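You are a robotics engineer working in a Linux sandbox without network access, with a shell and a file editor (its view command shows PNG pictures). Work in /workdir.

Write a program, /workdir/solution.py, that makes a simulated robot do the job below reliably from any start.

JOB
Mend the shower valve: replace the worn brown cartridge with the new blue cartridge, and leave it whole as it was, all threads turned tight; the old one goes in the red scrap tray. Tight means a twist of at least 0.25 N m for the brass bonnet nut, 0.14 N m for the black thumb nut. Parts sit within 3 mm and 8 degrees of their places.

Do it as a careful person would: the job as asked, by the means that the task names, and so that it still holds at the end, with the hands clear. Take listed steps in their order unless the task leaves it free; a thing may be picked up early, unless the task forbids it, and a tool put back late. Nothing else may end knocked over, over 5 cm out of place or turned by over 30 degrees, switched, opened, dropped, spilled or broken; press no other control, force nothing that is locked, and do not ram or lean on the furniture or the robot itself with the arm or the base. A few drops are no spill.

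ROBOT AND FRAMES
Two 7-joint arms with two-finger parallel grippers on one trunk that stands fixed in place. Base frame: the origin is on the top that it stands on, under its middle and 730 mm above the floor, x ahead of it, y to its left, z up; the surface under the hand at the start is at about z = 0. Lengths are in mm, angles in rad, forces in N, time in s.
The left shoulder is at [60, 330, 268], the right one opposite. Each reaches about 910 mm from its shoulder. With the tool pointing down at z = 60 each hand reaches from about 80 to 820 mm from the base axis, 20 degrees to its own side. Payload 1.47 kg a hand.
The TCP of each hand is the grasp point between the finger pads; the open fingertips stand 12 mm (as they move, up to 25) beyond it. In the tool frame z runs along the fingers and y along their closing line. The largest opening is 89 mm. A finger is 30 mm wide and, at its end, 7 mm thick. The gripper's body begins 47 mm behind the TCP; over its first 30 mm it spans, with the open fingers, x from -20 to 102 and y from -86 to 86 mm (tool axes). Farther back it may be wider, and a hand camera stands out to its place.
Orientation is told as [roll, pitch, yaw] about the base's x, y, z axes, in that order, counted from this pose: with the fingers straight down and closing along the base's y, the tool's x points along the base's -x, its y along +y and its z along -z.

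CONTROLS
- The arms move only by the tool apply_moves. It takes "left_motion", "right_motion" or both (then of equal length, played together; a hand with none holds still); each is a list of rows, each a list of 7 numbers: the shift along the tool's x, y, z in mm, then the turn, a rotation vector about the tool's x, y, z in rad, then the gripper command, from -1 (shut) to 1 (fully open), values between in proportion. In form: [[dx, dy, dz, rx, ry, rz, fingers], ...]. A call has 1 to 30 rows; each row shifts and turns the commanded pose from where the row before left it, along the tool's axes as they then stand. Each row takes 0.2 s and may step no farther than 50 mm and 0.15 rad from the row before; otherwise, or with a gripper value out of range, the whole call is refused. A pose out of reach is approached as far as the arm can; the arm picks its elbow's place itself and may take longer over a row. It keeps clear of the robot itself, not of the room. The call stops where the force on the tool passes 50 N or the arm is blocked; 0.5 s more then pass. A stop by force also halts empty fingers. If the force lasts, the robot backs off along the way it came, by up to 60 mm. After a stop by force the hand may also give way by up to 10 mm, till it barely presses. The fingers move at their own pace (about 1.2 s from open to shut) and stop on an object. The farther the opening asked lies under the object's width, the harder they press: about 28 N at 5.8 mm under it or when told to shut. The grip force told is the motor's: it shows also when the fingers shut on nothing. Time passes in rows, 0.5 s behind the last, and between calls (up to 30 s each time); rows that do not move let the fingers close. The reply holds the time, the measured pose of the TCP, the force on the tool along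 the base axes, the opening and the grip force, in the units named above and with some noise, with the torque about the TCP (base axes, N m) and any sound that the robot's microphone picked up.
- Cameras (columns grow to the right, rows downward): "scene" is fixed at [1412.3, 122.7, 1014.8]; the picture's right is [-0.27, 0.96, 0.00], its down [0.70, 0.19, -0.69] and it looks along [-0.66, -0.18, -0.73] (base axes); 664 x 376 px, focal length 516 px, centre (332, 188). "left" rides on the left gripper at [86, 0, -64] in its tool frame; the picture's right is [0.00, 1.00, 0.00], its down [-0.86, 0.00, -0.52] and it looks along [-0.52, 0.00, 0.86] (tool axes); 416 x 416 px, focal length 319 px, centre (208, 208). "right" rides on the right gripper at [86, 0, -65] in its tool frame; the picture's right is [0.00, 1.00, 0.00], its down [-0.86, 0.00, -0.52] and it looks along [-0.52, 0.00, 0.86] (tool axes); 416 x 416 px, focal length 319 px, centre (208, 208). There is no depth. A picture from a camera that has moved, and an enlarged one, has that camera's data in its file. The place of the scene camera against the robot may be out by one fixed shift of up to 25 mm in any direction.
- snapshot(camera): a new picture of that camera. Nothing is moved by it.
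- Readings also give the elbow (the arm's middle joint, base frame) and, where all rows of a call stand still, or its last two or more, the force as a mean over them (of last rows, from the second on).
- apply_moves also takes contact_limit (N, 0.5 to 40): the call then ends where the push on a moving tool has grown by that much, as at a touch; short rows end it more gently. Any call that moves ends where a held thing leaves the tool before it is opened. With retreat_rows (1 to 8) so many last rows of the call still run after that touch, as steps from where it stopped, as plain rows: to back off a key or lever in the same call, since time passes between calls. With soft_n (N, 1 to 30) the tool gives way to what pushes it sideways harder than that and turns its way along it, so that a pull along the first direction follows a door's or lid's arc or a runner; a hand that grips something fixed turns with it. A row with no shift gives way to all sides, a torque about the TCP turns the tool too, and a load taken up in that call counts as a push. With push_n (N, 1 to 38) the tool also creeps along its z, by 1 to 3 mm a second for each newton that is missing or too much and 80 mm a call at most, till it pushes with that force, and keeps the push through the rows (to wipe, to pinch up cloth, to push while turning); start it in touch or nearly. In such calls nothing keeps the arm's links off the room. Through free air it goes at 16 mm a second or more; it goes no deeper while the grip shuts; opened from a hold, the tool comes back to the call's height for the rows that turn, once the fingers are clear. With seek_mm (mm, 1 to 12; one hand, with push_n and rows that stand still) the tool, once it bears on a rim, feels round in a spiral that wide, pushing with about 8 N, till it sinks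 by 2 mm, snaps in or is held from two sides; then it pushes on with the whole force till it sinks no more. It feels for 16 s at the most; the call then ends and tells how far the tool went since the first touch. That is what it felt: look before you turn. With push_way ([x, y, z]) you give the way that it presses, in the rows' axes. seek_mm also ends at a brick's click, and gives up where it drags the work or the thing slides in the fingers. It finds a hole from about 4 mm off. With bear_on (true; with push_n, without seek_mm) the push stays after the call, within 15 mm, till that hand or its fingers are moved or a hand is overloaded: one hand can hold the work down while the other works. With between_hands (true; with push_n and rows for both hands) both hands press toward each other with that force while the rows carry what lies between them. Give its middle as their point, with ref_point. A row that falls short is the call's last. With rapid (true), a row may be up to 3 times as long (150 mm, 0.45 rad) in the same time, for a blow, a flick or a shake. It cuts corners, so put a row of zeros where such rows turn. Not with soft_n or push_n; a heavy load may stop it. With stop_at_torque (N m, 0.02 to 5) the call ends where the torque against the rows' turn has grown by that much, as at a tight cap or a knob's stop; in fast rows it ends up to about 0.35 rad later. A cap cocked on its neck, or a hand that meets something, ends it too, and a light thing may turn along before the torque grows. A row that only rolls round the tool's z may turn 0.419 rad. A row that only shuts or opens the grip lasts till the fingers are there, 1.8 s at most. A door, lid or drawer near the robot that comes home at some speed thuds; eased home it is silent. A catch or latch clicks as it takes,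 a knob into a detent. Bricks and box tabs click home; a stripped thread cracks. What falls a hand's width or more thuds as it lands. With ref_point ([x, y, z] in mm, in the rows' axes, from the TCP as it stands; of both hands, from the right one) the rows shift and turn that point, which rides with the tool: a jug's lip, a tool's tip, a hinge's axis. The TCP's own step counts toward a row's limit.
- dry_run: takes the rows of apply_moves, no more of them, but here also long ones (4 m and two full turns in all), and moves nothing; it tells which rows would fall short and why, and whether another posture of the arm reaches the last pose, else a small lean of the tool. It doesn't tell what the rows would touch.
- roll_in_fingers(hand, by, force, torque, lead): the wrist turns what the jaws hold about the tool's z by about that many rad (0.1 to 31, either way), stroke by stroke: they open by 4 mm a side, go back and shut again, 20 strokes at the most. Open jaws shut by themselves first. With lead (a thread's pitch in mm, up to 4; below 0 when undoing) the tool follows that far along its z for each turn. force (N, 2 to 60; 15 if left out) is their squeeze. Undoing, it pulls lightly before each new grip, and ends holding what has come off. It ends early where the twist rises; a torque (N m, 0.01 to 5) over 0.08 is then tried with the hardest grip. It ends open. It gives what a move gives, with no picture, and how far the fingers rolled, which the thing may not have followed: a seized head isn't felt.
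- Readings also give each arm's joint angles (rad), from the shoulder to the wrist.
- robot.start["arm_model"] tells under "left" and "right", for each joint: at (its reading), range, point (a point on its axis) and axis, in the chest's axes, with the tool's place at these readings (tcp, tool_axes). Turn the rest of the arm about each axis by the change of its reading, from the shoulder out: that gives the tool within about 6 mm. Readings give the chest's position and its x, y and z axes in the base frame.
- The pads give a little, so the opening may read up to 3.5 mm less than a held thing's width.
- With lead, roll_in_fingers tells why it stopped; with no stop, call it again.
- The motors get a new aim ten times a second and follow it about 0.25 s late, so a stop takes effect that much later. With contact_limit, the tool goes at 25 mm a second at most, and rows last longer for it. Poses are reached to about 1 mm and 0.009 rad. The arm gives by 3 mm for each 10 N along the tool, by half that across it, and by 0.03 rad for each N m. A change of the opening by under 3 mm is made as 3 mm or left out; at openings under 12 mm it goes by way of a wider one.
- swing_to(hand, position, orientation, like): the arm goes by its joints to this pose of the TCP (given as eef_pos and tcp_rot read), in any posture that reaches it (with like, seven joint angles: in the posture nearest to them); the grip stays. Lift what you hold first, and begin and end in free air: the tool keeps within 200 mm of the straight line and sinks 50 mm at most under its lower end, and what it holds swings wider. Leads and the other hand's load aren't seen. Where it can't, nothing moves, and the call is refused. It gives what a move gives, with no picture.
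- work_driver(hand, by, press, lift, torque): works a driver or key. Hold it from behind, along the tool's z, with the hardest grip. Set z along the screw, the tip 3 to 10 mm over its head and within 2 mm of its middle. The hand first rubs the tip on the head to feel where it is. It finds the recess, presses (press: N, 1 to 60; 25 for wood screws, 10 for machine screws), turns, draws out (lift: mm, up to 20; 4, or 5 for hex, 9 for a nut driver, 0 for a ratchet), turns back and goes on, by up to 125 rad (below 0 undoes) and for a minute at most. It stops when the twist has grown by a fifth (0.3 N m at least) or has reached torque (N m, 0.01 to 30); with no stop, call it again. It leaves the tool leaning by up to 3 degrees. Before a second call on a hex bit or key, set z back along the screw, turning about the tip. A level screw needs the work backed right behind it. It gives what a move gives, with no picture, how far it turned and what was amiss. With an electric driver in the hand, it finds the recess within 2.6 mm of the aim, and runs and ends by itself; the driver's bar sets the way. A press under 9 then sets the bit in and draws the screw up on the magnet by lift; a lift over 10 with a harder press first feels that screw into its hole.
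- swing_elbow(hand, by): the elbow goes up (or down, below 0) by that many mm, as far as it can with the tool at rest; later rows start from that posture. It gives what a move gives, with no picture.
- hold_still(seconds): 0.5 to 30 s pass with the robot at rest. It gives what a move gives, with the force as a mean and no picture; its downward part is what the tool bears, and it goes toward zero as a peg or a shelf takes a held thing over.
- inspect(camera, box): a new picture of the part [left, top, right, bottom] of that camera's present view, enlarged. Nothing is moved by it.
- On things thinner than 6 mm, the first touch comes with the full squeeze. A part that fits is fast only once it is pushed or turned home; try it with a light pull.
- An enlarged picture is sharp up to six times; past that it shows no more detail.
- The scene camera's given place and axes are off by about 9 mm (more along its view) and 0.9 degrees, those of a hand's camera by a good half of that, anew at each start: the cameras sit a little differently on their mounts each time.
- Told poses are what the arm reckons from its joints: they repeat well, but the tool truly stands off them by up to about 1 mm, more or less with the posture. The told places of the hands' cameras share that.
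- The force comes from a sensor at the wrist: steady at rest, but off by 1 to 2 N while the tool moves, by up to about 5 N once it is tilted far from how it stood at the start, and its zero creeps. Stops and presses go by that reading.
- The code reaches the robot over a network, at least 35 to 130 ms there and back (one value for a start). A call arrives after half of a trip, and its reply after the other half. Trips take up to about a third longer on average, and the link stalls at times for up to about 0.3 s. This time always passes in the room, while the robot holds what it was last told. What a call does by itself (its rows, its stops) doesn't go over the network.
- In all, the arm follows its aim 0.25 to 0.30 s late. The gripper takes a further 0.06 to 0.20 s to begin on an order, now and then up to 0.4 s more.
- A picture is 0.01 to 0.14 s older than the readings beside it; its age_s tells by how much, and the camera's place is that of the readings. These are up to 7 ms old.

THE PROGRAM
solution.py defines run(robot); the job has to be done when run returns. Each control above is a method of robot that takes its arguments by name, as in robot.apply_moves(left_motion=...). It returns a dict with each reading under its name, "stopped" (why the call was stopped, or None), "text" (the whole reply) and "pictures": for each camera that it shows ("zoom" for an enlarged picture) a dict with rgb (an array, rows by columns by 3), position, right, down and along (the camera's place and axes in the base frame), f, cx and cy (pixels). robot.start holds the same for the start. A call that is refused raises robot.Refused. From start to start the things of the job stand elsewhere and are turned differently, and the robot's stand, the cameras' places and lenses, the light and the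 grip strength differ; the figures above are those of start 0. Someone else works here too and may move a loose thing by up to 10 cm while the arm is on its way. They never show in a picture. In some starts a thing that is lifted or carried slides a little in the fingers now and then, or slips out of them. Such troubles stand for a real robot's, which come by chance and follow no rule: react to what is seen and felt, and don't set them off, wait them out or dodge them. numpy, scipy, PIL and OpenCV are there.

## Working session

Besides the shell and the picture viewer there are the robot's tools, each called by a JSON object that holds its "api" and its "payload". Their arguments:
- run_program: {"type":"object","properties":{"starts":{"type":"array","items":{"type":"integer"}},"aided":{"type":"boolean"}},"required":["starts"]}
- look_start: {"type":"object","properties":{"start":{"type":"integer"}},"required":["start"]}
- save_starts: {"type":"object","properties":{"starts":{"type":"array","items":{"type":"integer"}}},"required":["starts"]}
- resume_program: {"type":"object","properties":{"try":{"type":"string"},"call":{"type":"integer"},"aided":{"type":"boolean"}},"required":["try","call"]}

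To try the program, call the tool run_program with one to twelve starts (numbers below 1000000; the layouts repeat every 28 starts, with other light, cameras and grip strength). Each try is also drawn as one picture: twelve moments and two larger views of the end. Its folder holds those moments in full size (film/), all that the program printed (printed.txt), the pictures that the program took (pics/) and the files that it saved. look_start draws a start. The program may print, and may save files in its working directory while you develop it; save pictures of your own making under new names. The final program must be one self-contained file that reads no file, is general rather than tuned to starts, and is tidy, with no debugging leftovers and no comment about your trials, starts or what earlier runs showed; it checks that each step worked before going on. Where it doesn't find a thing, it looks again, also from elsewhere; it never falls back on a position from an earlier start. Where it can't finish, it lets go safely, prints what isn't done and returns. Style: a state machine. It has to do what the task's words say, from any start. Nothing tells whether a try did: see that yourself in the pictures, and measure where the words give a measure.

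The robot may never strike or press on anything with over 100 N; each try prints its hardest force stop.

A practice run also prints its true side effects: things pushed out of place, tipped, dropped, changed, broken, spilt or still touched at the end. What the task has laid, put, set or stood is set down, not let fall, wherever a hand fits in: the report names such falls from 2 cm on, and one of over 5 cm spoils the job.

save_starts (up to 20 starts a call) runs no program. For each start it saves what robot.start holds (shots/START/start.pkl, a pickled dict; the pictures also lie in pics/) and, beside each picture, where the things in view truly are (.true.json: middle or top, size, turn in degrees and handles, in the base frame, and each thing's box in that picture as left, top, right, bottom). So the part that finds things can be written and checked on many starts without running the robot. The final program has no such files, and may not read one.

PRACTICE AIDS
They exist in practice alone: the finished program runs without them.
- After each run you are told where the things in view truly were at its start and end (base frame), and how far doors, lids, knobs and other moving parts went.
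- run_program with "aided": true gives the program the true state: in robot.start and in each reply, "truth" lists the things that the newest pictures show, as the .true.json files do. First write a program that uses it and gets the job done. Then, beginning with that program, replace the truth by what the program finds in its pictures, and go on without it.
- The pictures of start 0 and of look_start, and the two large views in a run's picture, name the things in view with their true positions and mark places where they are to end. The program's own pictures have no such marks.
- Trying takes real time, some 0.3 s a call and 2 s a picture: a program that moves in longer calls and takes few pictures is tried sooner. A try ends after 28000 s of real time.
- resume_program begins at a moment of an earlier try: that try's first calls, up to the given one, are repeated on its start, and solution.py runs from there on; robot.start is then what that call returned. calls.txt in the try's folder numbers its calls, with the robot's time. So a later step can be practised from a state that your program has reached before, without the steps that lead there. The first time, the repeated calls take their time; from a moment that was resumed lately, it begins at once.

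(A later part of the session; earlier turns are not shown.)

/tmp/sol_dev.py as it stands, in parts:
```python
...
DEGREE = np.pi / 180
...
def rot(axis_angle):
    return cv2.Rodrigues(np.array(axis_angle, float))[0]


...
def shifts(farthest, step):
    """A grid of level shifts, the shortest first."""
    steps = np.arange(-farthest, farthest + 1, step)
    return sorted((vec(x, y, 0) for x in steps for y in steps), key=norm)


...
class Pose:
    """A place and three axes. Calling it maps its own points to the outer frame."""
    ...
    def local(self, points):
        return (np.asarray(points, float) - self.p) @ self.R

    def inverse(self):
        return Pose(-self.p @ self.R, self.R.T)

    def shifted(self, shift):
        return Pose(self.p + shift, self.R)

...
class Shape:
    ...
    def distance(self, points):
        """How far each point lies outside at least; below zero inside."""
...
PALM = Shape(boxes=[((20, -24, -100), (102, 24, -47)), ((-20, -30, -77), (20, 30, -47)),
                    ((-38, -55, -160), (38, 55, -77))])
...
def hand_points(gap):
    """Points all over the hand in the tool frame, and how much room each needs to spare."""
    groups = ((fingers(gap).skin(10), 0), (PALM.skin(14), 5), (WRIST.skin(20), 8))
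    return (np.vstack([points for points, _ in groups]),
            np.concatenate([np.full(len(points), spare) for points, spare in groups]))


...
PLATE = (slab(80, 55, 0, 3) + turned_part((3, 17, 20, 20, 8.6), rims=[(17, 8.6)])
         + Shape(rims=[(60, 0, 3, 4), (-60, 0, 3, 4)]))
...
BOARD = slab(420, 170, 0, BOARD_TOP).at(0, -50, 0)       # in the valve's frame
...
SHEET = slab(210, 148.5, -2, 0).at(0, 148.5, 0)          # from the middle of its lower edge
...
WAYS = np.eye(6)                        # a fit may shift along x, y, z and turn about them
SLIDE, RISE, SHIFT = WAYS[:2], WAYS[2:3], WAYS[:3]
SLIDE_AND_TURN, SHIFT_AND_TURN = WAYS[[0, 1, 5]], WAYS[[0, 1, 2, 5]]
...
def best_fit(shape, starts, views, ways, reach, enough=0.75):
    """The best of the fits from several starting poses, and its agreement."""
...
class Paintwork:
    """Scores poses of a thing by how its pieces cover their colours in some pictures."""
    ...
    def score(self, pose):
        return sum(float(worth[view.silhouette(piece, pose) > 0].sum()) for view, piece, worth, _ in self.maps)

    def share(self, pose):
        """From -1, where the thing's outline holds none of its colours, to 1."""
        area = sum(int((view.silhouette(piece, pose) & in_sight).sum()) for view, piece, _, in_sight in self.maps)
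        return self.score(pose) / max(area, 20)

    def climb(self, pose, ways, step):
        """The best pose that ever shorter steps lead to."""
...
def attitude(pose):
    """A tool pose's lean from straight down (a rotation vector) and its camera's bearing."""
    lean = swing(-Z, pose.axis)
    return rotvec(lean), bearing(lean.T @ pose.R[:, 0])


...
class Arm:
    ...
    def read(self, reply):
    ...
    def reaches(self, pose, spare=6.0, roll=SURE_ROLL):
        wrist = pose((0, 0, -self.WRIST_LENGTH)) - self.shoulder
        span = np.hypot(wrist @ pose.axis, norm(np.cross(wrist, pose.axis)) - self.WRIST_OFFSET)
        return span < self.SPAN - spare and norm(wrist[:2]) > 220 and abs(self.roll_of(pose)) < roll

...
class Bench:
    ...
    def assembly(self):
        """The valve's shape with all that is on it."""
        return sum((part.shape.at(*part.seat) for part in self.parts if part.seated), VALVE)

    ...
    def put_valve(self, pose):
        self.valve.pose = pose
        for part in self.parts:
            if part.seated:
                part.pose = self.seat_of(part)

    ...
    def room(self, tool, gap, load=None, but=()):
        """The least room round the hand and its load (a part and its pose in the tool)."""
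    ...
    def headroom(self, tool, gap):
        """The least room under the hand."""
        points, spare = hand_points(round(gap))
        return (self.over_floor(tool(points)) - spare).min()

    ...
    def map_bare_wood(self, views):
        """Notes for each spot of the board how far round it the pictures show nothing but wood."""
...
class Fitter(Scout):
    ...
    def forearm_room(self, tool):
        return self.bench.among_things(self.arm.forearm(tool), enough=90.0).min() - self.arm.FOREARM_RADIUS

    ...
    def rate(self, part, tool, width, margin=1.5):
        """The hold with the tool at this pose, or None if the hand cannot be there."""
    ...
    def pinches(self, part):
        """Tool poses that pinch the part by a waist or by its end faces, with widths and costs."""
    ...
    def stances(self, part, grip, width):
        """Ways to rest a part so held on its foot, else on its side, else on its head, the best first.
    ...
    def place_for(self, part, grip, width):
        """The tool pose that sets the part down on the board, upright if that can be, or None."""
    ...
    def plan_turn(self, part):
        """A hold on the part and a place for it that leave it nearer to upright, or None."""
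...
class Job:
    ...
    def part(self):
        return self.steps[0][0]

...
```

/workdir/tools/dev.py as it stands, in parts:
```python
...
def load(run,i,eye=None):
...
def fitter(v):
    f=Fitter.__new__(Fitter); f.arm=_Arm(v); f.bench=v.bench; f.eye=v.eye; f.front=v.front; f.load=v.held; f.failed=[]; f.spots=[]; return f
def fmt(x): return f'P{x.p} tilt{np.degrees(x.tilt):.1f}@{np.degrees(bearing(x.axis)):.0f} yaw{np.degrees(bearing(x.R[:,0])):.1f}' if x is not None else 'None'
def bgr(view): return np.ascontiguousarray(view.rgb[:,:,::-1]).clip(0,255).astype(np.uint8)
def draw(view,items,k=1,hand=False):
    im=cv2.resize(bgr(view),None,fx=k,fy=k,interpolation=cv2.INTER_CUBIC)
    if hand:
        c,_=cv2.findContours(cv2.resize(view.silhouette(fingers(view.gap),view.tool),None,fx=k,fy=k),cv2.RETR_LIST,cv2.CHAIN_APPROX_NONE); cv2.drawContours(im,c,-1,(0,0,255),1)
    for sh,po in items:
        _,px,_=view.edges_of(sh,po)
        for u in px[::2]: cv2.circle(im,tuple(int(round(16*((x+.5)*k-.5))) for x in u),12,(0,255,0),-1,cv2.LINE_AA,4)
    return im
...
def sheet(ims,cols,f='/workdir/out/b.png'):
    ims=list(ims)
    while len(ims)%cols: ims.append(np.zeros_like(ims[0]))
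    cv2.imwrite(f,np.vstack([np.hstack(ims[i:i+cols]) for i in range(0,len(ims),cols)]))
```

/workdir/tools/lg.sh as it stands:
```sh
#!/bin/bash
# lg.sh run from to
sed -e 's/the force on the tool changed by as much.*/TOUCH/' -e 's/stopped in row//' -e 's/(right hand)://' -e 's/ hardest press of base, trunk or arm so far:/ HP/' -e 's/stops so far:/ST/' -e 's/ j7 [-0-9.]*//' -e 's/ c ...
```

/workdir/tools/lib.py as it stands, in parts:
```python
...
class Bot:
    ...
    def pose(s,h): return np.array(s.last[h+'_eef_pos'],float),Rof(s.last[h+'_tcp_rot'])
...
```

```bash
cd /workdir; grep -n "^==" runs/029_start35/printed.txt | tail -45 | head -30; W=220 tools/lg.sh 029_start38 "pick_up .new" "END" | head -24
```

```text
43:== put_aside [knob] call 46 t80 wall126
49:== take_off [black thumb nut] call 50 t90 wall145
74:== park [black thumb nut] call 73 t302 wall634
75:== put_aside [black thumb nut] call 73 t302 wall634
81:== take_off [black thumb nut] call 77 t314 wall654
108:== park [black thumb nut] call 102 t522 wall1090
109:== put_aside [black thumb nut] call 102 t522 wall1090
116:== take_off [cover plate] call 107 t533 wall1106
129:== park [cover plate] call 122 t550 wall1136
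130:== put_aside [cover plate] call 122 t550 wall1136
136:== take_off [brass bonnet nut] call 126 t560 wall1150
158:== park [brass bonnet nut] call 146 t666 wall1443
159:== put_aside [brass bonnet nut] call 146 t666 wall1443
167:== take_off [worn cartridge] call 152 t680 wall1478
179:== scrap [worn cartridge] call 176 t707 wall1556
193:== check_tray [worn cartridge] call 185 t722 wall1587
201:== pick_up [new cartridge] call 190 t734 wall1603
213:== fit_on [new cartridge] call 200 t746 wall1622
230:== check_seat [new cartridge] call 238 t781 wall1735
234:== pick_up [brass bonnet nut] call 240 t782 wall1738
245:== fit_on [brass bonnet nut] call 249 t793 wall1758
267:== check_seat [brass bonnet nut] call 267 t915 wall2039
271:== pick_up [cover plate] call 269 t918 wall2043
283:== fit_on [cover plate] call 279 t930 wall2067
300:== check_seat [cover plate] call 305 t958 wall2156
314:== back_off [cover plate] call 317 t1032 wall2432
317:== take_off [cover plate] call 319 t1066 wall2471
333:== back_off [cover plate] call 333 t1141 wall2742
336:== take_off [cover plate] call 335 t1174 wall2784
353:== back_off [cover plate] call 350 t1250 wall3054
== pick_up [new cartridge] call 225 t784 wall1748
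 #226 t786 apply7 [604.5, 117.6, 155.9] [-0.246, -0.082, 1.948] F [0.4, -1.6, 1.1] gap 24.9 J 0.7 0.7 0.0 1.3 -0.0 0.8 1.9 E -3/192
 #228 t790 apply14 [614.3, 151.8, 164.2] [0.002, 0.264, -2.422] F [-0.2, -1.1, 1.0] gap 24.9 J 0.5 0.8 0.4 1.1 -0.4 1.0 0.2 E -39/157
 #230 t792 apply7 [597.9, 161.1, 161.4] [0.203, 0.169, -1.534] F [0.3, -0.8, 1.2] gap 24.9 J 0.4 0.9 0.5 1.2 -0.5 1.0 -0.6 E -54/158
 examine new cartridge [622.39 160.97 33.64] 39.56 -> P[652.44 130.25 11.45] tilt62.9@134 yaw55.2 cpu3.9
 first_hold new cartridge -> None
== turn_upright [new cartridge] call 231 t792 wall1767
 plan_turn new cartridge -> None
turn_upright, new cartridge: the hand cannot get at it
== back_off [new cartridge] call 231 t792 wall1768
 #232 t798 apply1 [597.7, 161.4, 161.4] [0.201, 0.169, -1.535] F [0.0, -0.7, 1.2] gap 32.8 J 0.4 0.9 0.5 1.2 -0.5 1.0 -0.6 E -54/158
 #233 t801 apply11c [590.0, 154.0, 199.6] [0.201, 0.169, -1.535] F [0.2, -1.3, 1.3] gap 32.8 J 0.4 0.8 0.6 1.2 -0.5 1.0 -0.6 E -53/177
== pick_up [new cartridge] call 233 t801 wall1778
 #234 t802 apply1 [599.2, 161.1, 164.8] [0.204, 0.173, -1.536] F [-0.1, -1.3, 2.4] gap 32.8 J 0.4 0.9 0.5 1.1 -0.5 1.0 -0.6 E -53/159
 #235 t802 apply1 [598.2, 159.6, 158.5] [0.203, 0.161, -1.536] F [0.2, -0.7, 1.1] gap 32.8 J 0.4 0.9 0.5 1.2 -0.5 1.0 -0.6 E -52/158
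 #237 t804 apply7 [614.7, 151.2, 159.6] [0.002, 0.255, -2.426] F [0.3, -1.0, 0.6] gap 32.8 J 0.5 0.9 0.4 1.1 -0.3 1.0 0.1 E -36/155
 #238 t805 apply1 [614.4, 150.7, 162.8] [0.002, 0.255, -2.424] F [0.2, -0.9, 1.3] gap 32.8 J 0.5 0.9 0.4 1.1 -0.4 1.0 0.2 E -39/155
 #240 t809 apply14 [604.3, 116.6, 155.1] [-0.244, -0.088, 1.948] F [-0.1, -0.9, 0.9] gap 32.8 J 0.6 0.7 0.0 1.4 -0.0 0.8 1.9 E -6/193
 examine new cartridge [622.8 160.42 33.08] 39.56 -> P[652.02 130.41 11.9 ] tilt63.1@134 yaw54.1 cpu3.6
 first_hold new cartridge -> None
== turn_upright [new cartridge] call 241 t809 wall1792
 plan_turn new cartridge -> None
turn_upright, new cartridge: the hand cannot get at it
== back_off [new cartridge] call 241 t809 wall1793
```

```bash
cd /workdir; sed -n 271,316p runs/029_start35/printed.txt | sed -E 's/ J [-0-9. ]+ E [-0-9]+\/[-0-9]+//; s/  +/ /g' | cut -c1-260; ls runs/029_start35/v*.png | sed -n 36,50p | xargs -n1 basename | tr '\n' ' '
```

```text
== pick_up [cover plate] call 269 t918 wall2043
 #270 t921 apply8 [419.9, -422.9, 194.8] [-0.004, 0.0, 2.353] F [0.1, 0.7, 0.7] gap 73.6
 #271 t922 apply1 [420.7, -425.3, 193.3] [-0.004, 0.0, 2.353] F [0.0, 0.3, 0.6] gap 73.6
 fit (v31) (P[ 378.46 -384.34 12. ] tilt0.0@7 yaw74.9 0.89)
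 confirm cover plate -> True cpu0.1
 first_hold cover plate -> Hold([ 378.46 -384.34 42. ] lean[ 0. -0. 0.] side-45 w40 o55 c0.27) cpu0.0
 #274 t924 apply1 [419.7, -425.3, 193.2] [0.002, 0.007, 2.353] F [-0.3, 0.5, 0.5] gap 54.4
 #275 t926 apply5 [377.9, -385.6, 61.6] [0.005, 0.001, 2.351] F [-0.3, 0.5, 0.4] gap 54.4
 #276 t926 apply1 [378.5, -384.7, 62.6] [0.004, 0.003, 2.351] F [-0.2, 0.3, 0.2] gap 54.4
 #277 t928 apply5c [378.3, -384.3, 42.5] [0.005, 0.001, 2.351] F [-0.2, 0.5, 0.5] gap 54.4
 #278 t929 apply1 [378.4, -384.4, 42.5] [0.0, -0.004, 2.36] F [-0.1, 0.8, 0.9] gap 38.4
 #279 t930 apply3c [378.2, -384.3, 54.1] [0.0, -0.004, 2.36] F [-0.2, 0.3, -1.4] gap 38.4
== fit_on [cover plate] call 279 t930 wall2067
 #280 t935 apply19 [487.4, -72.8, 277.3] [-0.007, 0.005, 2.349] F [-0.3, 0.4, -1.6] gap 38.4
 fit (v32) (P[487.37 -72.47 247.14] tilt0.7@169 yaw74.0 0.78)
 fit (v32) (P[487.23 -72.56 247.03] tilt0.6@162 yaw74.1 0.79)
 grip [-0.44 0.16 30.26] tilt [-0.28 -0.11] spin -119.5 True
 #282 t936 apply1 [487.3, -73.2, 277.2] [-0.007, 0.005, 2.349] F [-0.3, 0.4, -1.6] gap 38.4
 fit (v33) (P[ 522.93 -107.12 0. ] tilt0.0@0 yaw44.3 0.55)
 aim_at_guide cover plate -> P[ 522.93 -107.12 118. ] tilt0.0@0 yaw44.3 cpu0.0
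 #284 t938 apply6 [524.2, -108.2, 191.3] [-0.004, -0.003, 1.824] F [-0.5, 0.0, -1.2] gap 38.4
 #285 t939 apply1 [524.1, -108.1, 191.7] [-0.005, -0.003, 1.824] F [-0.3, 0.0, -1.2] gap 38.4
 #286 t942 apply12c [524.5, -108.7, 162.3] [-0.004, -0.002, 1.827] F [0.3, -1.3, -1.6] gap 38.4 r10: TOUCH
 lean 162.1:1 161.9:7 159.6:5 159.6:8 159.3:12 159.3:16 159.1:18 157.7:20 157.5:24 157.2:25 157.0:29 156.6:32 155.9:35 155.6:38
 #301 t954 apply1 [523.6, -110.0, 155.9] [-0.063, -0.016, 1.836] F [-0.7, -2.9, -0.7] gap 37.9
 #302 t955 apply1 [523.6, -110.0, 155.9] [-0.063, -0.016, 1.836] F [-0.6, -2.9, -0.7] gap 37.9
 #303 t956 apply1 [523.4, -110.2, 156.4] [-0.061, -0.016, 1.838] F [1.5, -1.0, -2.4] gap 37.9
 #304 t957 apply1 [523.5, -110.2, 156.5] [-0.061, -0.016, 1.829] F [-0.2, 0.3, 0.3] gap 52.4
 #305 t958 apply2 [522.1, -110.6, 176.8] [-0.061, -0.016, 1.829] F [-0.1, 0.2, -0.1] gap 52.4
== check_seat [cover plate] call 305 t958 wall2156
 #306 t960 apply7 [545.0, -129.2, 247.5] [0.003, 0.004, 2.361] F [-0.2, 0.4, 0.7] gap 52.4
 fit (v34) (P[ 524.06 -106.97 0. ] tilt0.0@0 yaw45.0 0.31)
 #308 t962 apply3 [603.3, -184.7, 339.4] [0.002, 0.001, 2.36] F [-0.1, 0.5, 0.6] gap 52.4
 fit (v35) (P[ 522.47 -106.17 0. ] tilt0.0@0 yaw45.1 0.41)
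 #310 t994 apply8 [552.8, -96.9, 248.1] [0.005, 0.002, -2.875] F [-0.1, 0.2, 0.5] gap 52.4
 fit (v36) (P[ 523.11 -107.62 0. ] tilt0.0@0 yaw45.1 0.27)
 #312 t997 apply8 [602.7, -183.7, 339.0] [0.0, 0.005, 2.354] F [-0.3, 0.1, 0.2] gap 52.4
 fit (v37) (P[ 522.71 -106.37 0. ] tilt0.0@0 yaw45.7 0.40)
 #314 t1029 apply8 [513.5, -137.5, 247.8] [-0.002, 0.005, 1.313] F [0.1, 0.2, 0.8] gap 52.4
 fit (v38) (P[ 522.57 -107.32 0. ] tilt0.0@0 yaw45.2 0.33)
 #316 t1032 apply8 [602.8, -184.7, 338.5] [0.0, -0.003, 2.36] F [0.0, 0.6, 0.3] gap 52.4
 fit (v39) (P[ 522.51 -106.7 0. ] tilt0.0@0 yaw45.5 0.42)
check_seat, cover plate: the valve is not to be made out
== back_off [cover plate] call 317 t1032 wall2432
 #318 t1063 apply1 [602.7, -184.7, 339.0] [-0.002, -0.002, 2.356] F [-0.2, 0.1, 0.5] gap 60.4
 #319 t1066 apply10c [603.3, -184.7, 379.2] [0.0, -0.002, 2.356] F [-0.1, -0.1, 0.4] gap 60.4
v035.png v036.png v037.png v038.png v039.png v040.png v041.png v042.png v043.png v044.png v045.png v046.png v047.png v048.png v049.png 
```

```bash
cd /workdir/tools; cat > /tmp/a.py <<'E'
exec(open('/workdir/tools/dev.py').read())
ims=[]
for i in (32,33,34,36,38):
    v=load('029_start35',i); b=v.bench
    if i==32: it=[(PLATE,v.tool*v.held[1])]
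    elif i==33: it=[(b.assembly(),Pose((522.93,-107.12,0),rot(Z*44.3*DEGREE)))]
    else: it=[]
    ims.append(cv2.resize(draw(v,it),(560,560)))
ims.append(cv2.resize(bgr(load('029_start35',33)),(560,560)))
sheet(ims,3)
E
python3 /tmp/a.py; cd ..; for s in 28 29 30 34 36 37 39 40 41 42; do echo "-- $s"; sed -n '/== fit_on .cover/,/== check_seat .cover/p' runs/029_start$s/printed.txt | grep -E "grip|aim_at|lean|TOUCH" | sed -E 's/ J [-0-9. ]+ E [-0-9]+\/[-0-9]+//; s/  +/ /g' | cut -c1-200; done
```

```text
-- 28
 first_hold cover plate -> Hold([ 380.74 -383.08 41.99] lean[ 0. -0. 0.] side-48 w40 o55 c0.28) cpu0.0
 grip [-0.57 0.1 30.78] tilt [-0.05 -0.06] spin 60.1 True
 aim_at_guide cover plate -> P[ 523.43 -106.62 118. ] tilt0.0@0 yaw44.8 cpu0.0
 #312 t994 apply12c [523.8, -107.2, 150.0] [0.0, -0.004, 1.832] F [0.4, -0.2, -1.5] gap 38.4 r12: TOUCH
 lean 149.9:3 149.8:6 149.7:11 149.7:14
 lean 147.7:18 145.7:19 145.7:21 145.6:26 145.5:29 145.5:32 145.4:36
-- 29
 grip [-0.11 -0.03 30.41] tilt [-0.3 0.02] spin -119.8 True
 aim_at_guide cover plate -> P[ 522.81 -105.62 118. ] tilt0.0@0 yaw44.7 cpu0.0
 #285 t946 apply12c [522.6, -105.8, 149.7] [0.0, -0.005, 1.829] F [-0.4, 1.0, -0.4] gap 38.4 r12: TOUCH
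 lean 149.8:4 149.8:7 149.7:12 149.6:15 149.1:18 146.9:19 146.6:20 146.5:24 146.1:28
 lean 145.2:34 145.2:37
-- 30
 grip [-0.15 0.12 29.56] tilt [-0.26 0.05] spin -119.9 True
 aim_at_guide cover plate -> P[ 523.07 -105.76 118. ] tilt0.0@0 yaw44.7 cpu0.0
 #280 t918 apply12c [523.1, -105.7, 148.7] [0.002, -0.005, 1.833] F [1.3, -1.7, -1.7] gap 38.5 r12: TOUCH
 lean 148.6:3 148.5:6 148.5:11 148.4:14 148.3:18 147.4:18 147.0:22 146.8:26 146.3:28
 lean 145.4:34 145.4:38
-- 34
 grip [-0.31 -0.04 30.22] tilt [0.09 0.02] spin -179.9 True
 aim_at_guide cover plate -> P[ 593.18 -105.57 118. ] tilt0.0@0 yaw45.9 cpu0.0
 #326 t1041 apply12c [593.9, -106.4, 149.1] [0.002, 0.003, -2.344] F [0.0, 0.0, -1.2] gap 40.0 r12: TOUCH
 lean 149.0:3 149.0:6 148.9:10 148.9:12 148.8:16 148.7:18 147.3:18 146.5:20 146.5:24 146.0:26
 lean 145.2:32 145.1:36 145.1:38
-- 36
 grip [-1.32 0.06 34.63] tilt [-0.02 -0.09] spin -179.4 True
 aim_at_guide cover plate -> P[ 593.71 -104.57 118. ] tilt0.0@0 yaw45.4 cpu0.0
 #375 t1162 apply12c [594.6, -104.1, 153.9] [0.002, -0.005, -2.342] F [-0.1, -0.8, -1.3] gap 40.1 r12: TOUCH
 lean 153.7:3 153.7:5 153.7:10 153.6:12 153.5:17 153.5:18 151.7:18 149.9:18 146.7:19 146.6:21 146.4:26 146.1:28
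 lean 145.5:33 145.5:38
-- 37
 grip [-0.41 0.08 29.83] tilt [-0.22 -0.03] spin -120.1 True
 aim_at_guide cover plate -> P[ 592.96 -106.36 118. ] tilt0.0@0 yaw44.6 cpu0.0
 #292 t964 apply12c [593.6, -107.2, 149.1] [-0.005, -0.007, 1.826] F [1.5, -0.1, -1.6] gap 38.5 r12: TOUCH
 lean 148.9:3 148.9:6 148.8:10 148.7:12 148.5:15 147.7:18 147.0:19 146.7:22
 lean 145.9:29 145.8:31 145.8:34 145.8:38
-- 39
 grip [-1.16 -0.14 31.17] tilt [-0.07 -0.14] spin -119.8 True
 aim_at_guide cover plate -> P[ 523.15 -106.49 118. ] tilt0.0@0 yaw44.4 cpu0.0
 #282 t932 apply12c [523.8, -106.8, 150.1] [0.0, -0.002, 1.827] F [0.0, -0.5, 0.4] gap 38.4 r12: TOUCH
 lean 150.1:4 150.0:7 149.9:12 149.8:14
 lean 147.5:18 146.0:19 145.7:22 145.6:25 145.5:30 145.5:33 145.2:37
-- 40
 grip [-1.17 0.06 31.11] tilt [-0.02 -0.03] spin -119.7 True
 aim_at_guide cover plate -> P[ 523.55 -106.82 118. ] tilt0.0@0 yaw45.2 cpu0.0
 #290 t940 apply12c [523.9, -107.8, 150.9] [-0.002, -0.004, 1.841] F [-1.0, 0.3, -2.7] gap 38.2 r12: TOUCH
 lean 150.4:0 150.3:4 150.2:8 150.1:12 150.1:15 149.4:19 148.7:19
 lean 146.5:24 146.4:27 146.4:32 146.3:34 146.3:36
-- 41
 grip [-0.2 0.08 29.67] tilt [0.25 0.08] spin -119.9 True
 aim_at_guide cover plate -> P[523.1 -36.36 118. ] tilt0.0@0 yaw44.8 cpu0.0
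 #302 t979 apply12c [523.0, -36.6, 149.1] [0.005, 0.0, 1.836] F [-0.5, -0.2, -2.2] gap 38.5 r12: TOUCH
 lean 148.8:2 148.8:6 148.7:10 148.7:13 148.7:16 146.8:17 146.0:19 145.9:22 145.8:27 145.5:28
 lean 144.6:34 144.6:36
-- 42
 grip [-0.15 0.06 30.5 ] tilt [-0.06 0.08] spin -59.6 True
 aim_at_guide cover plate -> P[ 522.41 -106.51 118. ] tilt0.0@0 yaw-134.2 cpu0.0
 #284 t991 apply12c [523.0, -106.7, 162.3] [0.007, 0.003, 2.895] F [1.0, -0.1, -2.7] gap 38.4 r10: TOUCH
 lean 161.2:0 159.8:3 158.7:5 158.6:8 157.8:10 148.9:0 148.8:6 148.8:8 148.7:13 148.6:15 148.3:19 146.3:19
 lean 145.4:25 145.3:30 145.3:32 145.3:36
```

View /workdir/out/b.png

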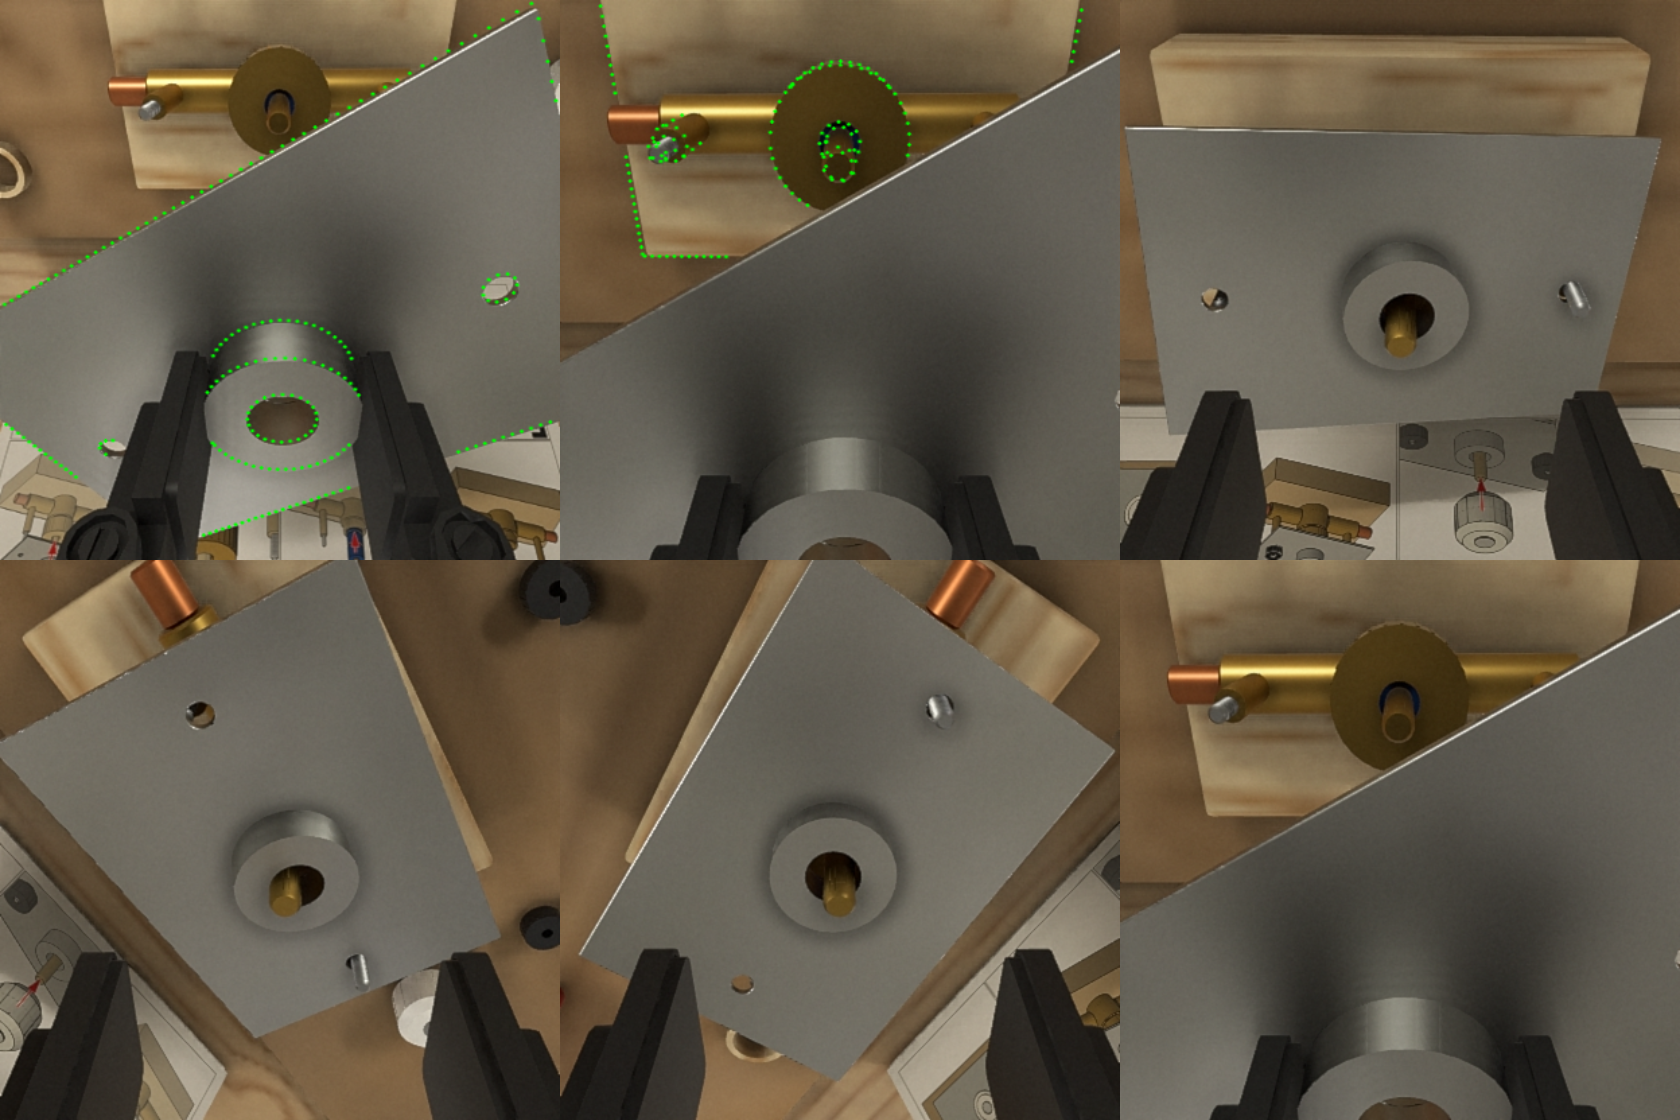

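```bash
cd /workdir; sed -n '1,/== take_off/p' runs/029_start42/printed.txt | grep -vE "^ +#" | sed -E 's/  +/ /g' | cut -c1-200; cd tools; cat > /tmp/a.py <<'E'
exec(open('/workdir/tools/dev.py').read())
ims=[]
w=load('029_start42',12); b=w.bench
for i in (1,2,3,4):
    v=load('029_start42',i,w.eye)
    ims.append(cv2.resize(draw(v,[(BOARD,b.board.pose),(SHEET,b.leaflet.pose)]),(416,416)))
print(fmt(b.board.pose),fmt(b.leaflet.pose))
import glob
n=len(glob.glob('/workdir/runs/029_start38/v*.png'))
for i in range(n-4,n):
    v=load('029_start38',i); b=v.bench
    ims.append(cv2.resize(draw(v,[(SHEET,b.leaflet.pose)]),(416,416)))
print(n)
sheet(ims,4)
E
python3 /tmp/a.py
```

```text
start None {}
== survey [knob] call 4 t10 wall13
 fit (v0) (P[ 531.59 -109.82 0. ] tilt0.0@0 yaw-134.9 0.63)
 spot_valve v0 -> P[ 531.59 -109.82 0. ] tilt0.0@0 yaw-134.9 cpu0.2
 mount P[ 523.54 -106.1 0. ] tilt0.0@0 yaw-135.9 [100.88 -1.96 -60.28] 0.48
 fit (v1 v2 v3 v4) (P[ 565.56 -149.07 0. ] tilt0.0@0 yaw-135.9 0.26)
 fit (v0 v1 v2 v3) (P[ 712.22 -287.29 -7.41] tilt65.7@144 yaw-129.5 0.49)
 mount P[ 523.22 -106.29 0. ] tilt0.0@0 yaw-134.9 [ 97.55 0.87 -71.52] 0.70
 tray share 0.70
 fit_tray [808.99 28.82 30. ] -> True cpu0.3
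 places [519. 30. 59.] [ 523. -106. 125.] 2 cpu1.7
 examine new cartridge [519.46 30.16 59.4 ] 34.56 -> P[522.5 33.11 12.15] tilt0.0@-85 yaw-125.0 cpu3.5
== take_off [knob] call 31 t80 wall132
P[ 565.56 -149.07    0.  ] tilt0.0@0 yaw-135.9 P[ 712.22 -287.29   -7.41] tilt65.7@144 yaw-129.5
59
```

View /workdir/out/b.png

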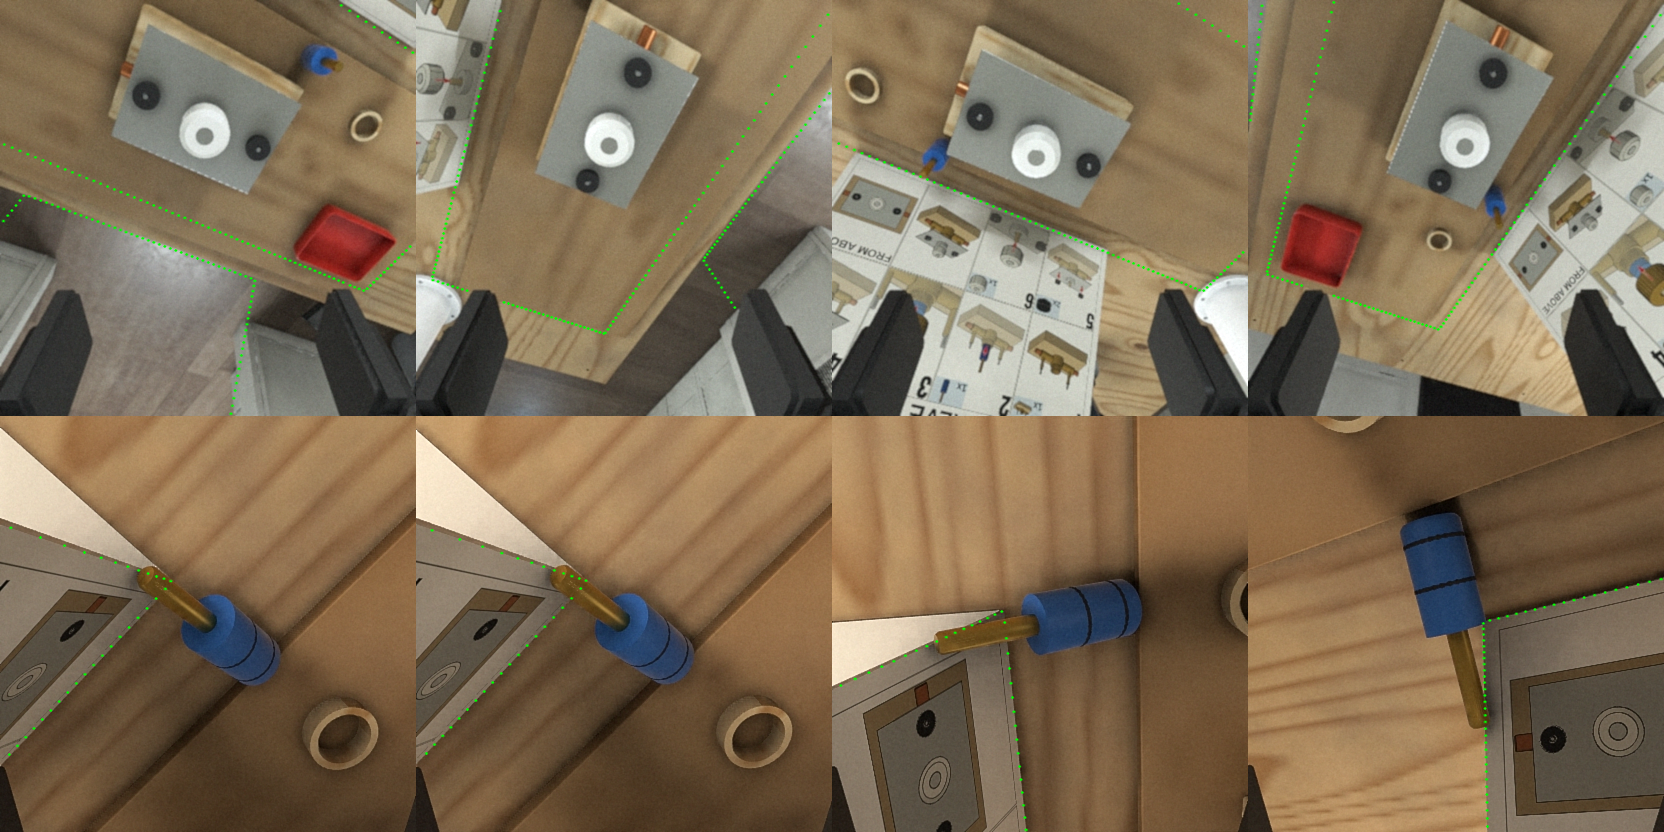

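```bash
cd /workdir/tools; cat > /tmp/a.py <<'E'
exec(open('/workdir/tools/dev.py').read())
from collections import Counter
def why(f,part,tool,width,margin=1.5):
    arm,bench=f.arm,f.bench
    shut = part.pose.local(tool(hand_points(width + 3)[0]))
    if not arm.reaches(tool,roll=2.95): return 'reach'
    if not arm.reaches(tool.shifted(60*Z),roll=2.95): return 'reach60'
    if bench.headroom(tool,width)<1: return 'head'
    if part.shape.distance(shut).min()<0.5: return 'self'
    if PALM.distance(tool.local(part.pose(part.skin))).min() < 5: return 'palm'
    if f.forearm_room(tool)<5: return 'forearm'
    if bench.room(tool,width+7,but=[part])<=margin: return 'room'
    if not f.rate(part,tool,width,margin): return 'way'
    return 'ok'
for run,i,k in (('029_start38',58,6),):
    v=load(run,i); f=fitter(v); b=v.bench; part=b.parts[k]; part.pose=load(run,i-3).bench.new.pose if part.pose is None else part.pose; print(fmt(part.pose))
    b.map_bare_wood([load(run,j,v.eye) for j in range(5)])
    P=list(f.pinches(part)); print(len(P), Counter((w,why(f,part,t,w)) for t,w,c in P))
    ok=[(t,w,c) for t,w,c in P if why(f,part,t,w)=='ok']
    print(Counter(len(f.stances(part,t.inverse()*part.pose,w)) for t,w,c in ok))
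    seen=set()
    for t,w,c in sorted(ok,key=lambda x:x[2]):
        key=(tuple(np.degrees(attitude(t)[0]).round()),round(np.degrees(attitude(t)[1])),w)
        if key in seen: continue
        seen.add(key)
        print(key,round(c,2),[ (round(s[0],1),round(s[1],1)) for s in f.stances(part,t.inverse()*part.pose,w)], f.place_for(part,t.inverse()*part.pose,w) is not None)
    print(f.plan_turn(part))
E
python3 /tmp/a.py; grep -c "dry:" ../runs/029_start38/printed.txt
```

```text
P[652.5  130.18  12.09] tilt63.4@135 yaw52.8
647 Counter({(10, 'reach'): 354, (28, 'reach'): 293})
Counter()
None
0
```

```bash
cd /workdir/tools; cat > /tmp/s.py <<'E'
exec(open('/workdir/tools/dev.py').read())
import os
runs=sorted(os.path.basename(d) for p in ('029_*','027_*','025_*','023_*') for d in glob.glob('/workdir/runs/'+p))
for run in runs[int(sys.argv[1])::2]:
    try: w=load(run,9)
    except Exception as e: print(run,e); continue
    b=w.bench; views=[load(run,i,w.eye) for i in range(5)]; valve=b.valve.pose
    if valve.R[0,0]<0: valve=valve*Pose((0,0,0),rot(Z*np.pi))
    b.put_valve(valve); out=[]; t=time.time()
    paint = Paintwork(b.leaflet, b.valve.place, views, [(b.assembly(), valve)])
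    for turn in (0,np.pi):
        fr=valve*Pose((0,0,0),rot(Z*turn))
        board,ab=best_fit(BOARD,map(fr.shifted,shifts(50,25)),views[1:],SLIDE,14,0.4)
        starts = [fr * Pose((0, 0, 0), rot(Z * yaw)) * Pose((0, away, 5), rot(X * 60 * DEGREE)) for yaw in (-0.5, -0.25, 0, 0.25, 0.5) for away in (90, 130, 170, 210, 260)]
        likeliest = sorted(starts, key=paint.score, reverse=True)[:4]
        stood = (paint.climb(start, SLIDE_AND_TURN, 20) for start in likeliest)
        guesses = (guess for pose in stood for guess in (pose, paint.climb(pose, WAYS, 20)))
        pose, agreed = best_fit(SHEET, guesses, views, WAYS, 25, 0.7)
        out.append(f'board {ab:.2f} off {fr.local(board.p)[:2].round()} leaf {agreed:.2f} share {paint.share(pose):.2f} score {paint.score(pose):.0f} {fr.local(pose.p).round()} tilt {np.degrees(pose.tilt):.0f}')
    print(run,' | '.join(out),f'{time.time()-t:.0f}s',flush=True)
E
(python3 /tmp/s.py 0 > /tmp/s0.txt & python3 /tmp/s.py 1 > /tmp/s1.txt; wait); cat /tmp/s0.txt /tmp/s1.txt | sort | sed -E 's/  +/ /g'
```

```text
023_start16 board 0.65 off [-1. -0.] leaf 0.93 share 0.92 score 1549 [ 9. 168. 6.] tilt 60 | board 0.38 off [ 1. 56.] leaf 0.55 share 0.66 score 729 [-112. 247. 9.] tilt 67 5s
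023_start17 board 0.56 off [-0. 1.] leaf 0.90 share 0.92 score 1570 [ -8. 191. 5.] tilt 60 | board 0.27 off [ 0. -55.] leaf 0.63 share -0.01 score -6 [-96. 254. -1.] tilt 72 5s
023_start18 board 0.56 off [-0. -1.] leaf 0.89 share 0.94 score 1969 [ 1. 152. 4.] tilt 60 | board 0.33 off [ 0. 71.] leaf 0.54 share 0.85 score 894 [-103. 248. 8.] tilt 81 5s
023_start19 board 0.62 off [-0. 0.] leaf 0.93 share 0.92 score 1243 [ -1. 168. 6.] tilt 60 | board 0.34 off [ 0. 55.] leaf 0.55 share 0.80 score 1237 [ 16. 254. -0.] tilt 81 5s
023_start20 board 0.52 off [-0. 1.] leaf 0.91 share 0.95 score 1399 [ -7. 205. 6.] tilt 60 | board 0.25 off [ -0. -55.] leaf 0.58 share 0.44 score 413 [-145. 251. 4.] tilt 75 5s
023_start23 board 0.59 off [-0. 0.] leaf 0.95 share 0.94 score 1753 [ 0. 162. 5.] tilt 60 | board 0.34 off [ 0. 61.] leaf 0.57 share 0.80 score 800 [-10. 253. 1.] tilt 58 5s
023_start24 board 0.57 off [ 1. -0.] leaf 0.95 share 0.91 score 1797 [ 8. 171. 5.] tilt 60 | board 0.27 off [-1. 42.] leaf 0.60 share 0.85 score 835 [-110. 255. -2.] tilt 94 5s
023_start26 board 0.64 off [1. 0.] leaf 0.92 share 0.89 score 1695 [ 0. 163. 6.] tilt 60 | board 0.37 off [-1. 60.] leaf 0.53 share 0.60 score 588 [-33. 253. 1.] tilt 60 5s
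023_start3 board 0.48 off [ 0. -0.] leaf 0.94 share 0.91 score 825 [ 8. 221. 4.] tilt 60 | board 0.26 off [ 0. 69.] leaf 0.59 share 0.86 score 1292 [ 3. 250. 5.] tilt 75 5s
023_start4 board 0.51 off [-0. 1.] leaf 0.77 share 0.94 score 2313 [49. 92. 50.] tilt 52 | board 0.25 off [ 0. -55.] leaf 0.53 share 0.81 score 1153 [ 23. 252. 3.] tilt 78 5s
023_start5 board 0.54 off [0. 0.] leaf 0.95 share 0.89 score 1595 [ 4. 169. 5.] tilt 60 | board 0.28 off [ 0. 54.] leaf 0.54 share 0.48 score 492 [-110. 251. 4.] tilt 94 5s
023_start6 board 0.54 off [-0. 0.] leaf 0.93 share 0.94 score 1736 [ 7. 181. 5.] tilt 60 | board 0.28 off [ 0. 42.] leaf 0.58 share 0.30 score 306 [-128. 252. 3.] tilt 84 5s
025_start1 board 0.49 off [-0. 1.] leaf 0.90 share 0.93 score 1539 [ -5. 179. 5.] tilt 60 | board 0.29 off [ 0. 43.] leaf 0.57 share 0.58 score 626 [-129. 251. 2.] tilt 90 5s
025_start10 board 0.64 off [ 1. -0.] leaf 0.95 share 0.90 score 1604 [ -1. 184. 5.] tilt 60 | board 0.38 off [-1. 39.] leaf 0.59 share 0.78 score 805 [-33. 252. 2.] tilt 66 5s
025_start11 board 0.67 off [1. 0.] leaf 0.93 share 0.93 score 1938 [ 5. 152. 6.] tilt 60 | board 0.36 off [-1. 69.] leaf 0.57 share 0.42 score 373 [-140. 251. 3.] tilt 60 5s
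025_start12 board 0.61 off [-0. 0.] leaf 0.98 share 0.85 score 1382 [ -0. 182. 5.] tilt 60 | board 0.34 off [ 0. 41.] leaf 0.55 share 0.77 score 786 [-100. 253. 0.] tilt 78 5s
025_start13 board 0.59 off [ 0. -0.] leaf 0.89 share 0.94 score 1683 [ 5. 160. 5.] tilt 60 | board 0.35 off [-0. 63.] leaf 0.50 share 0.61 score 596 [-107. 248. 9.] tilt 66 6s
025_start14 board 0.58 off [ 0. -0.] leaf 0.84 share 0.93 score 1789 [ -3. 162. 4.] tilt 58 | board 0.34 off [-0. 62.] leaf 0.63 share -0.09 score -80 [-34. 255. -2.] tilt 66 5s
025_start15 board 0.63 off [-1. 0.] leaf 0.79 share 0.92 score 1722 [ -6. 162. 6.] tilt 56 | board 0.36 off [ 1. 61.] leaf 0.59 share 0.80 score 783 [-161. 246. 10.] tilt 98 5s
025_start17 board 0.58 off [0. 0.] leaf 0.92 share 0.93 score 1578 [ -8. 191. 5.] tilt 60 | board 0.27 off [ -0. -55.] leaf 0.64 share -0.05 score -52 [-104. 256. -2.] tilt 76 5s
025_start2 board 0.63 off [-1. 0.] leaf 0.92 share 0.95 score 1834 [ 2. 161. 6.] tilt 60 | board 0.37 off [ 1. 61.] leaf 0.59 share 0.41 score 386 [-166. 250. 5.] tilt 90 5s
025_start6 board 0.55 off [0. 0.] leaf 0.94 share 0.95 score 1766 [ 7. 181. 5.] tilt 60 | board 0.29 off [-0. 42.] leaf 0.57 share 0.39 score 405 [-126. 252. 3.] tilt 80 5s
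025_start7 board 0.57 off [1. 0.] leaf 0.95 share 0.91 score 1723 [ 0. 163. 5.] tilt 61 | board 0.35 off [-1. 61.] leaf 0.57 share 0.88 score 946 [-112. 250. 4.] tilt 95 5s
025_start9 board 0.58 off [-0. 0.] leaf 0.91 share 0.94 score 1430 [ -6. 204. 5.] tilt 61 | board 0.26 off [ 0. 69.] leaf 0.61 share 0.16 score 151 [-127. 253. 2.] tilt 83 5s
027_start0 board 0.58 off [2. 0.] leaf 0.94 share 0.94 score 2062 [ 2. 148. 5.] tilt 60 | board 0.27 off [-2. 74.] leaf 0.53 share 0.83 score 774 [-162. 248. 8.] tilt 98 5s
027_start1 board 0.47 off [-1. 1.] leaf 0.90 share 0.93 score 1535 [ -5. 179. 5.] tilt 60 | board 0.28 off [ 0. 43.] leaf 0.55 share 0.57 score 612 [-134. 252. 1.] tilt 95 5s
027_start11 board 0.68 off [-0. 0.] leaf 0.92 share 0.93 score 1954 [ 5. 152. 6.] tilt 60 | board 0.36 off [ 0. 68.] leaf 0.61 share 0.35 score 320 [-28. 255. -2.] tilt 65 5s
027_start12 board 0.61 off [ 1. -0.] leaf 0.97 share 0.83 score 1354 [ 0. 182. 4.] tilt 61 | board 0.33 off [-0. 42.] leaf 0.57 share 0.75 score 753 [-138. 254. -1.] tilt 90 5s
027_start13 board 0.58 off [-1. 0.] leaf 0.90 share 0.94 score 1688 [ 5. 160. 5.] tilt 60 | board 0.33 off [ 0. 63.] leaf 0.52 share 0.62 score 599 [-106. 249. 7.] tilt 65 5s
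027_start16 board 0.64 off [-0. -0.] leaf 0.94 share 0.92 score 1532 [ 9. 168. 5.] tilt 60 | board 0.38 off [ 1. 56.] leaf 0.55 share 0.67 score 742 [-112. 247. 10.] tilt 66 5s
027_start2 board 0.62 off [-1. 0.] leaf 0.90 share 0.96 score 1833 [ 3. 161. 6.] tilt 60 | board 0.36 off [ 1. 62.] leaf 0.60 share 0.40 score 369 [-183. 249. 7.] tilt 83 5s
027_start22 board 0.62 off [ 1. -0.] leaf 0.85 share 0.95 score 1863 [ 3. 156. 6.] tilt 58 | board 0.32 off [-1. 68.] leaf 0.62 share -0.04 score -42 [-131. 252. 4.] tilt 84 5s
027_start3 board 0.52 off [ 0. -0.] leaf 0.96 share 0.91 score 833 [ 8. 221. 5.] tilt 60 | board 0.25 off [ 0. -54.] leaf 0.60 share 0.86 score 1284 [ 3. 249. 6.] tilt 75 5s
027_start4 board 0.51 off [-0. 1.] leaf 0.77 share 0.94 score 2312 [49. 92. 50.] tilt 52 | board 0.25 off [ 0. 37.] leaf 0.53 share 0.81 score 1143 [ 19. 254. -1.] tilt 80 5s
027_start6 board 0.55 off [0. 0.] leaf 0.95 share 0.94 score 1726 [ 7. 181. 5.] tilt 60 | board 0.30 off [-0. 42.] leaf 0.58 share 0.40 score 410 [-129. 251. 4.] tilt 83 5s
027_start7 board 0.56 off [1. 0.] leaf 0.95 share 0.92 score 1712 [ 0. 163. 5.] tilt 61 | board 0.35 off [-1. 61.] leaf 0.56 share 0.87 score 949 [-109. 253. 1.] tilt 92 5s
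029_start28 board 0.58 off [-1. 0.] leaf 0.87 share 0.95 score 2059 [ 2. 148. 6.] tilt 60 | board 0.27 off [ 1. 74.] leaf 0.57 share 0.37 score 316 [-112. 253. 2.] tilt 76 5s
029_start29 board 0.56 off [0. 0.] leaf 0.91 share 0.94 score 1548 [ -5. 178. 6.] tilt 60 | board 0.29 off [-0. 43.] leaf 0.62 share -0.21 score -208 [-31. 253. 2.] tilt 39 5s
029_start30 board 0.56 off [1. 0.] leaf 0.88 share 0.95 score 1872 [ 3. 162. 5.] tilt 60 | board 0.36 off [-1. 62.] leaf 0.59 share 0.49 score 440 [-98. 250. 4.] tilt 57 5s
029_start34 board 0.54 off [-0. -0.] leaf 0.96 share 0.91 score 1654 [ 7. 181. 5.] tilt 61 | board 0.28 off [ 0. 42.] leaf 0.57 share 0.73 score 775 [ -3. 255. -1.] tilt 80 5s
029_start35 board 0.52 off [-2. -0.] leaf 0.94 share 0.88 score 1691 [ -0. 162. 4.] tilt 60 | board 0.32 off [ 2. 62.] leaf 0.53 share 0.81 score 791 [-168. 252. 2.] tilt 92 5s
029_start36 board 0.55 off [-0. 1.] leaf 0.89 share 0.93 score 1606 [ -2. 186. 5.] tilt 60 | board 0.32 off [ 0. 37.] leaf 0.60 share 0.10 score 88 [-156. 252. 2.] tilt 77 5s
029_start37 board 0.59 off [-0. 1.] leaf 0.93 share 0.95 score 1468 [ -5. 204. 6.] tilt 60 | board 0.26 off [ 0. -55.] leaf 0.57 share 0.75 score 640 [-92. 253. 0.] tilt 83 5s
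029_start38 board 0.59 off [1. 1.] leaf 0.92 share 0.92 score 1631 [ -1. 185. 5.] tilt 60 | board 0.35 off [-1. 39.] leaf 0.66 share -0.14 score -128 [-61. 255. -1.] tilt 61 5s
029_start39 board 0.53 off [-1. -1.] leaf 0.95 share 0.88 score 1848 [ 5. 152. 4.] tilt 60 | board 0.25 off [ 1. 69.] leaf 0.54 share 0.82 score 734 [-25. 257. -4.] tilt 62 5s
029_start40 board 0.50 off [1. 0.] leaf 0.87 share 0.93 score 1496 [ -1. 181. 5.] tilt 60 | board 0.29 off [-0. 42.] leaf 0.41 share 0.93 score 92 [284. 348. 44.] tilt 56 5s
029_start41 board 0.65 off [-1. 0.] leaf 0.93 share 0.92 score 1572 [ 5. 160. 5.] tilt 60 | board 0.38 off [ 1. 64.] leaf 0.58 share 0.35 score 392 [-93. 248. 7.] tilt 62 5s
029_start42 board 0.47 off [0. 0.] leaf 0.94 share 0.93 score 1744 [ 0. 162. 5.] tilt 60 | board 0.31 off [-0. 61.] leaf 0.54 share 0.83 score 832 [-124. 254. -1.] tilt 88 5s
```

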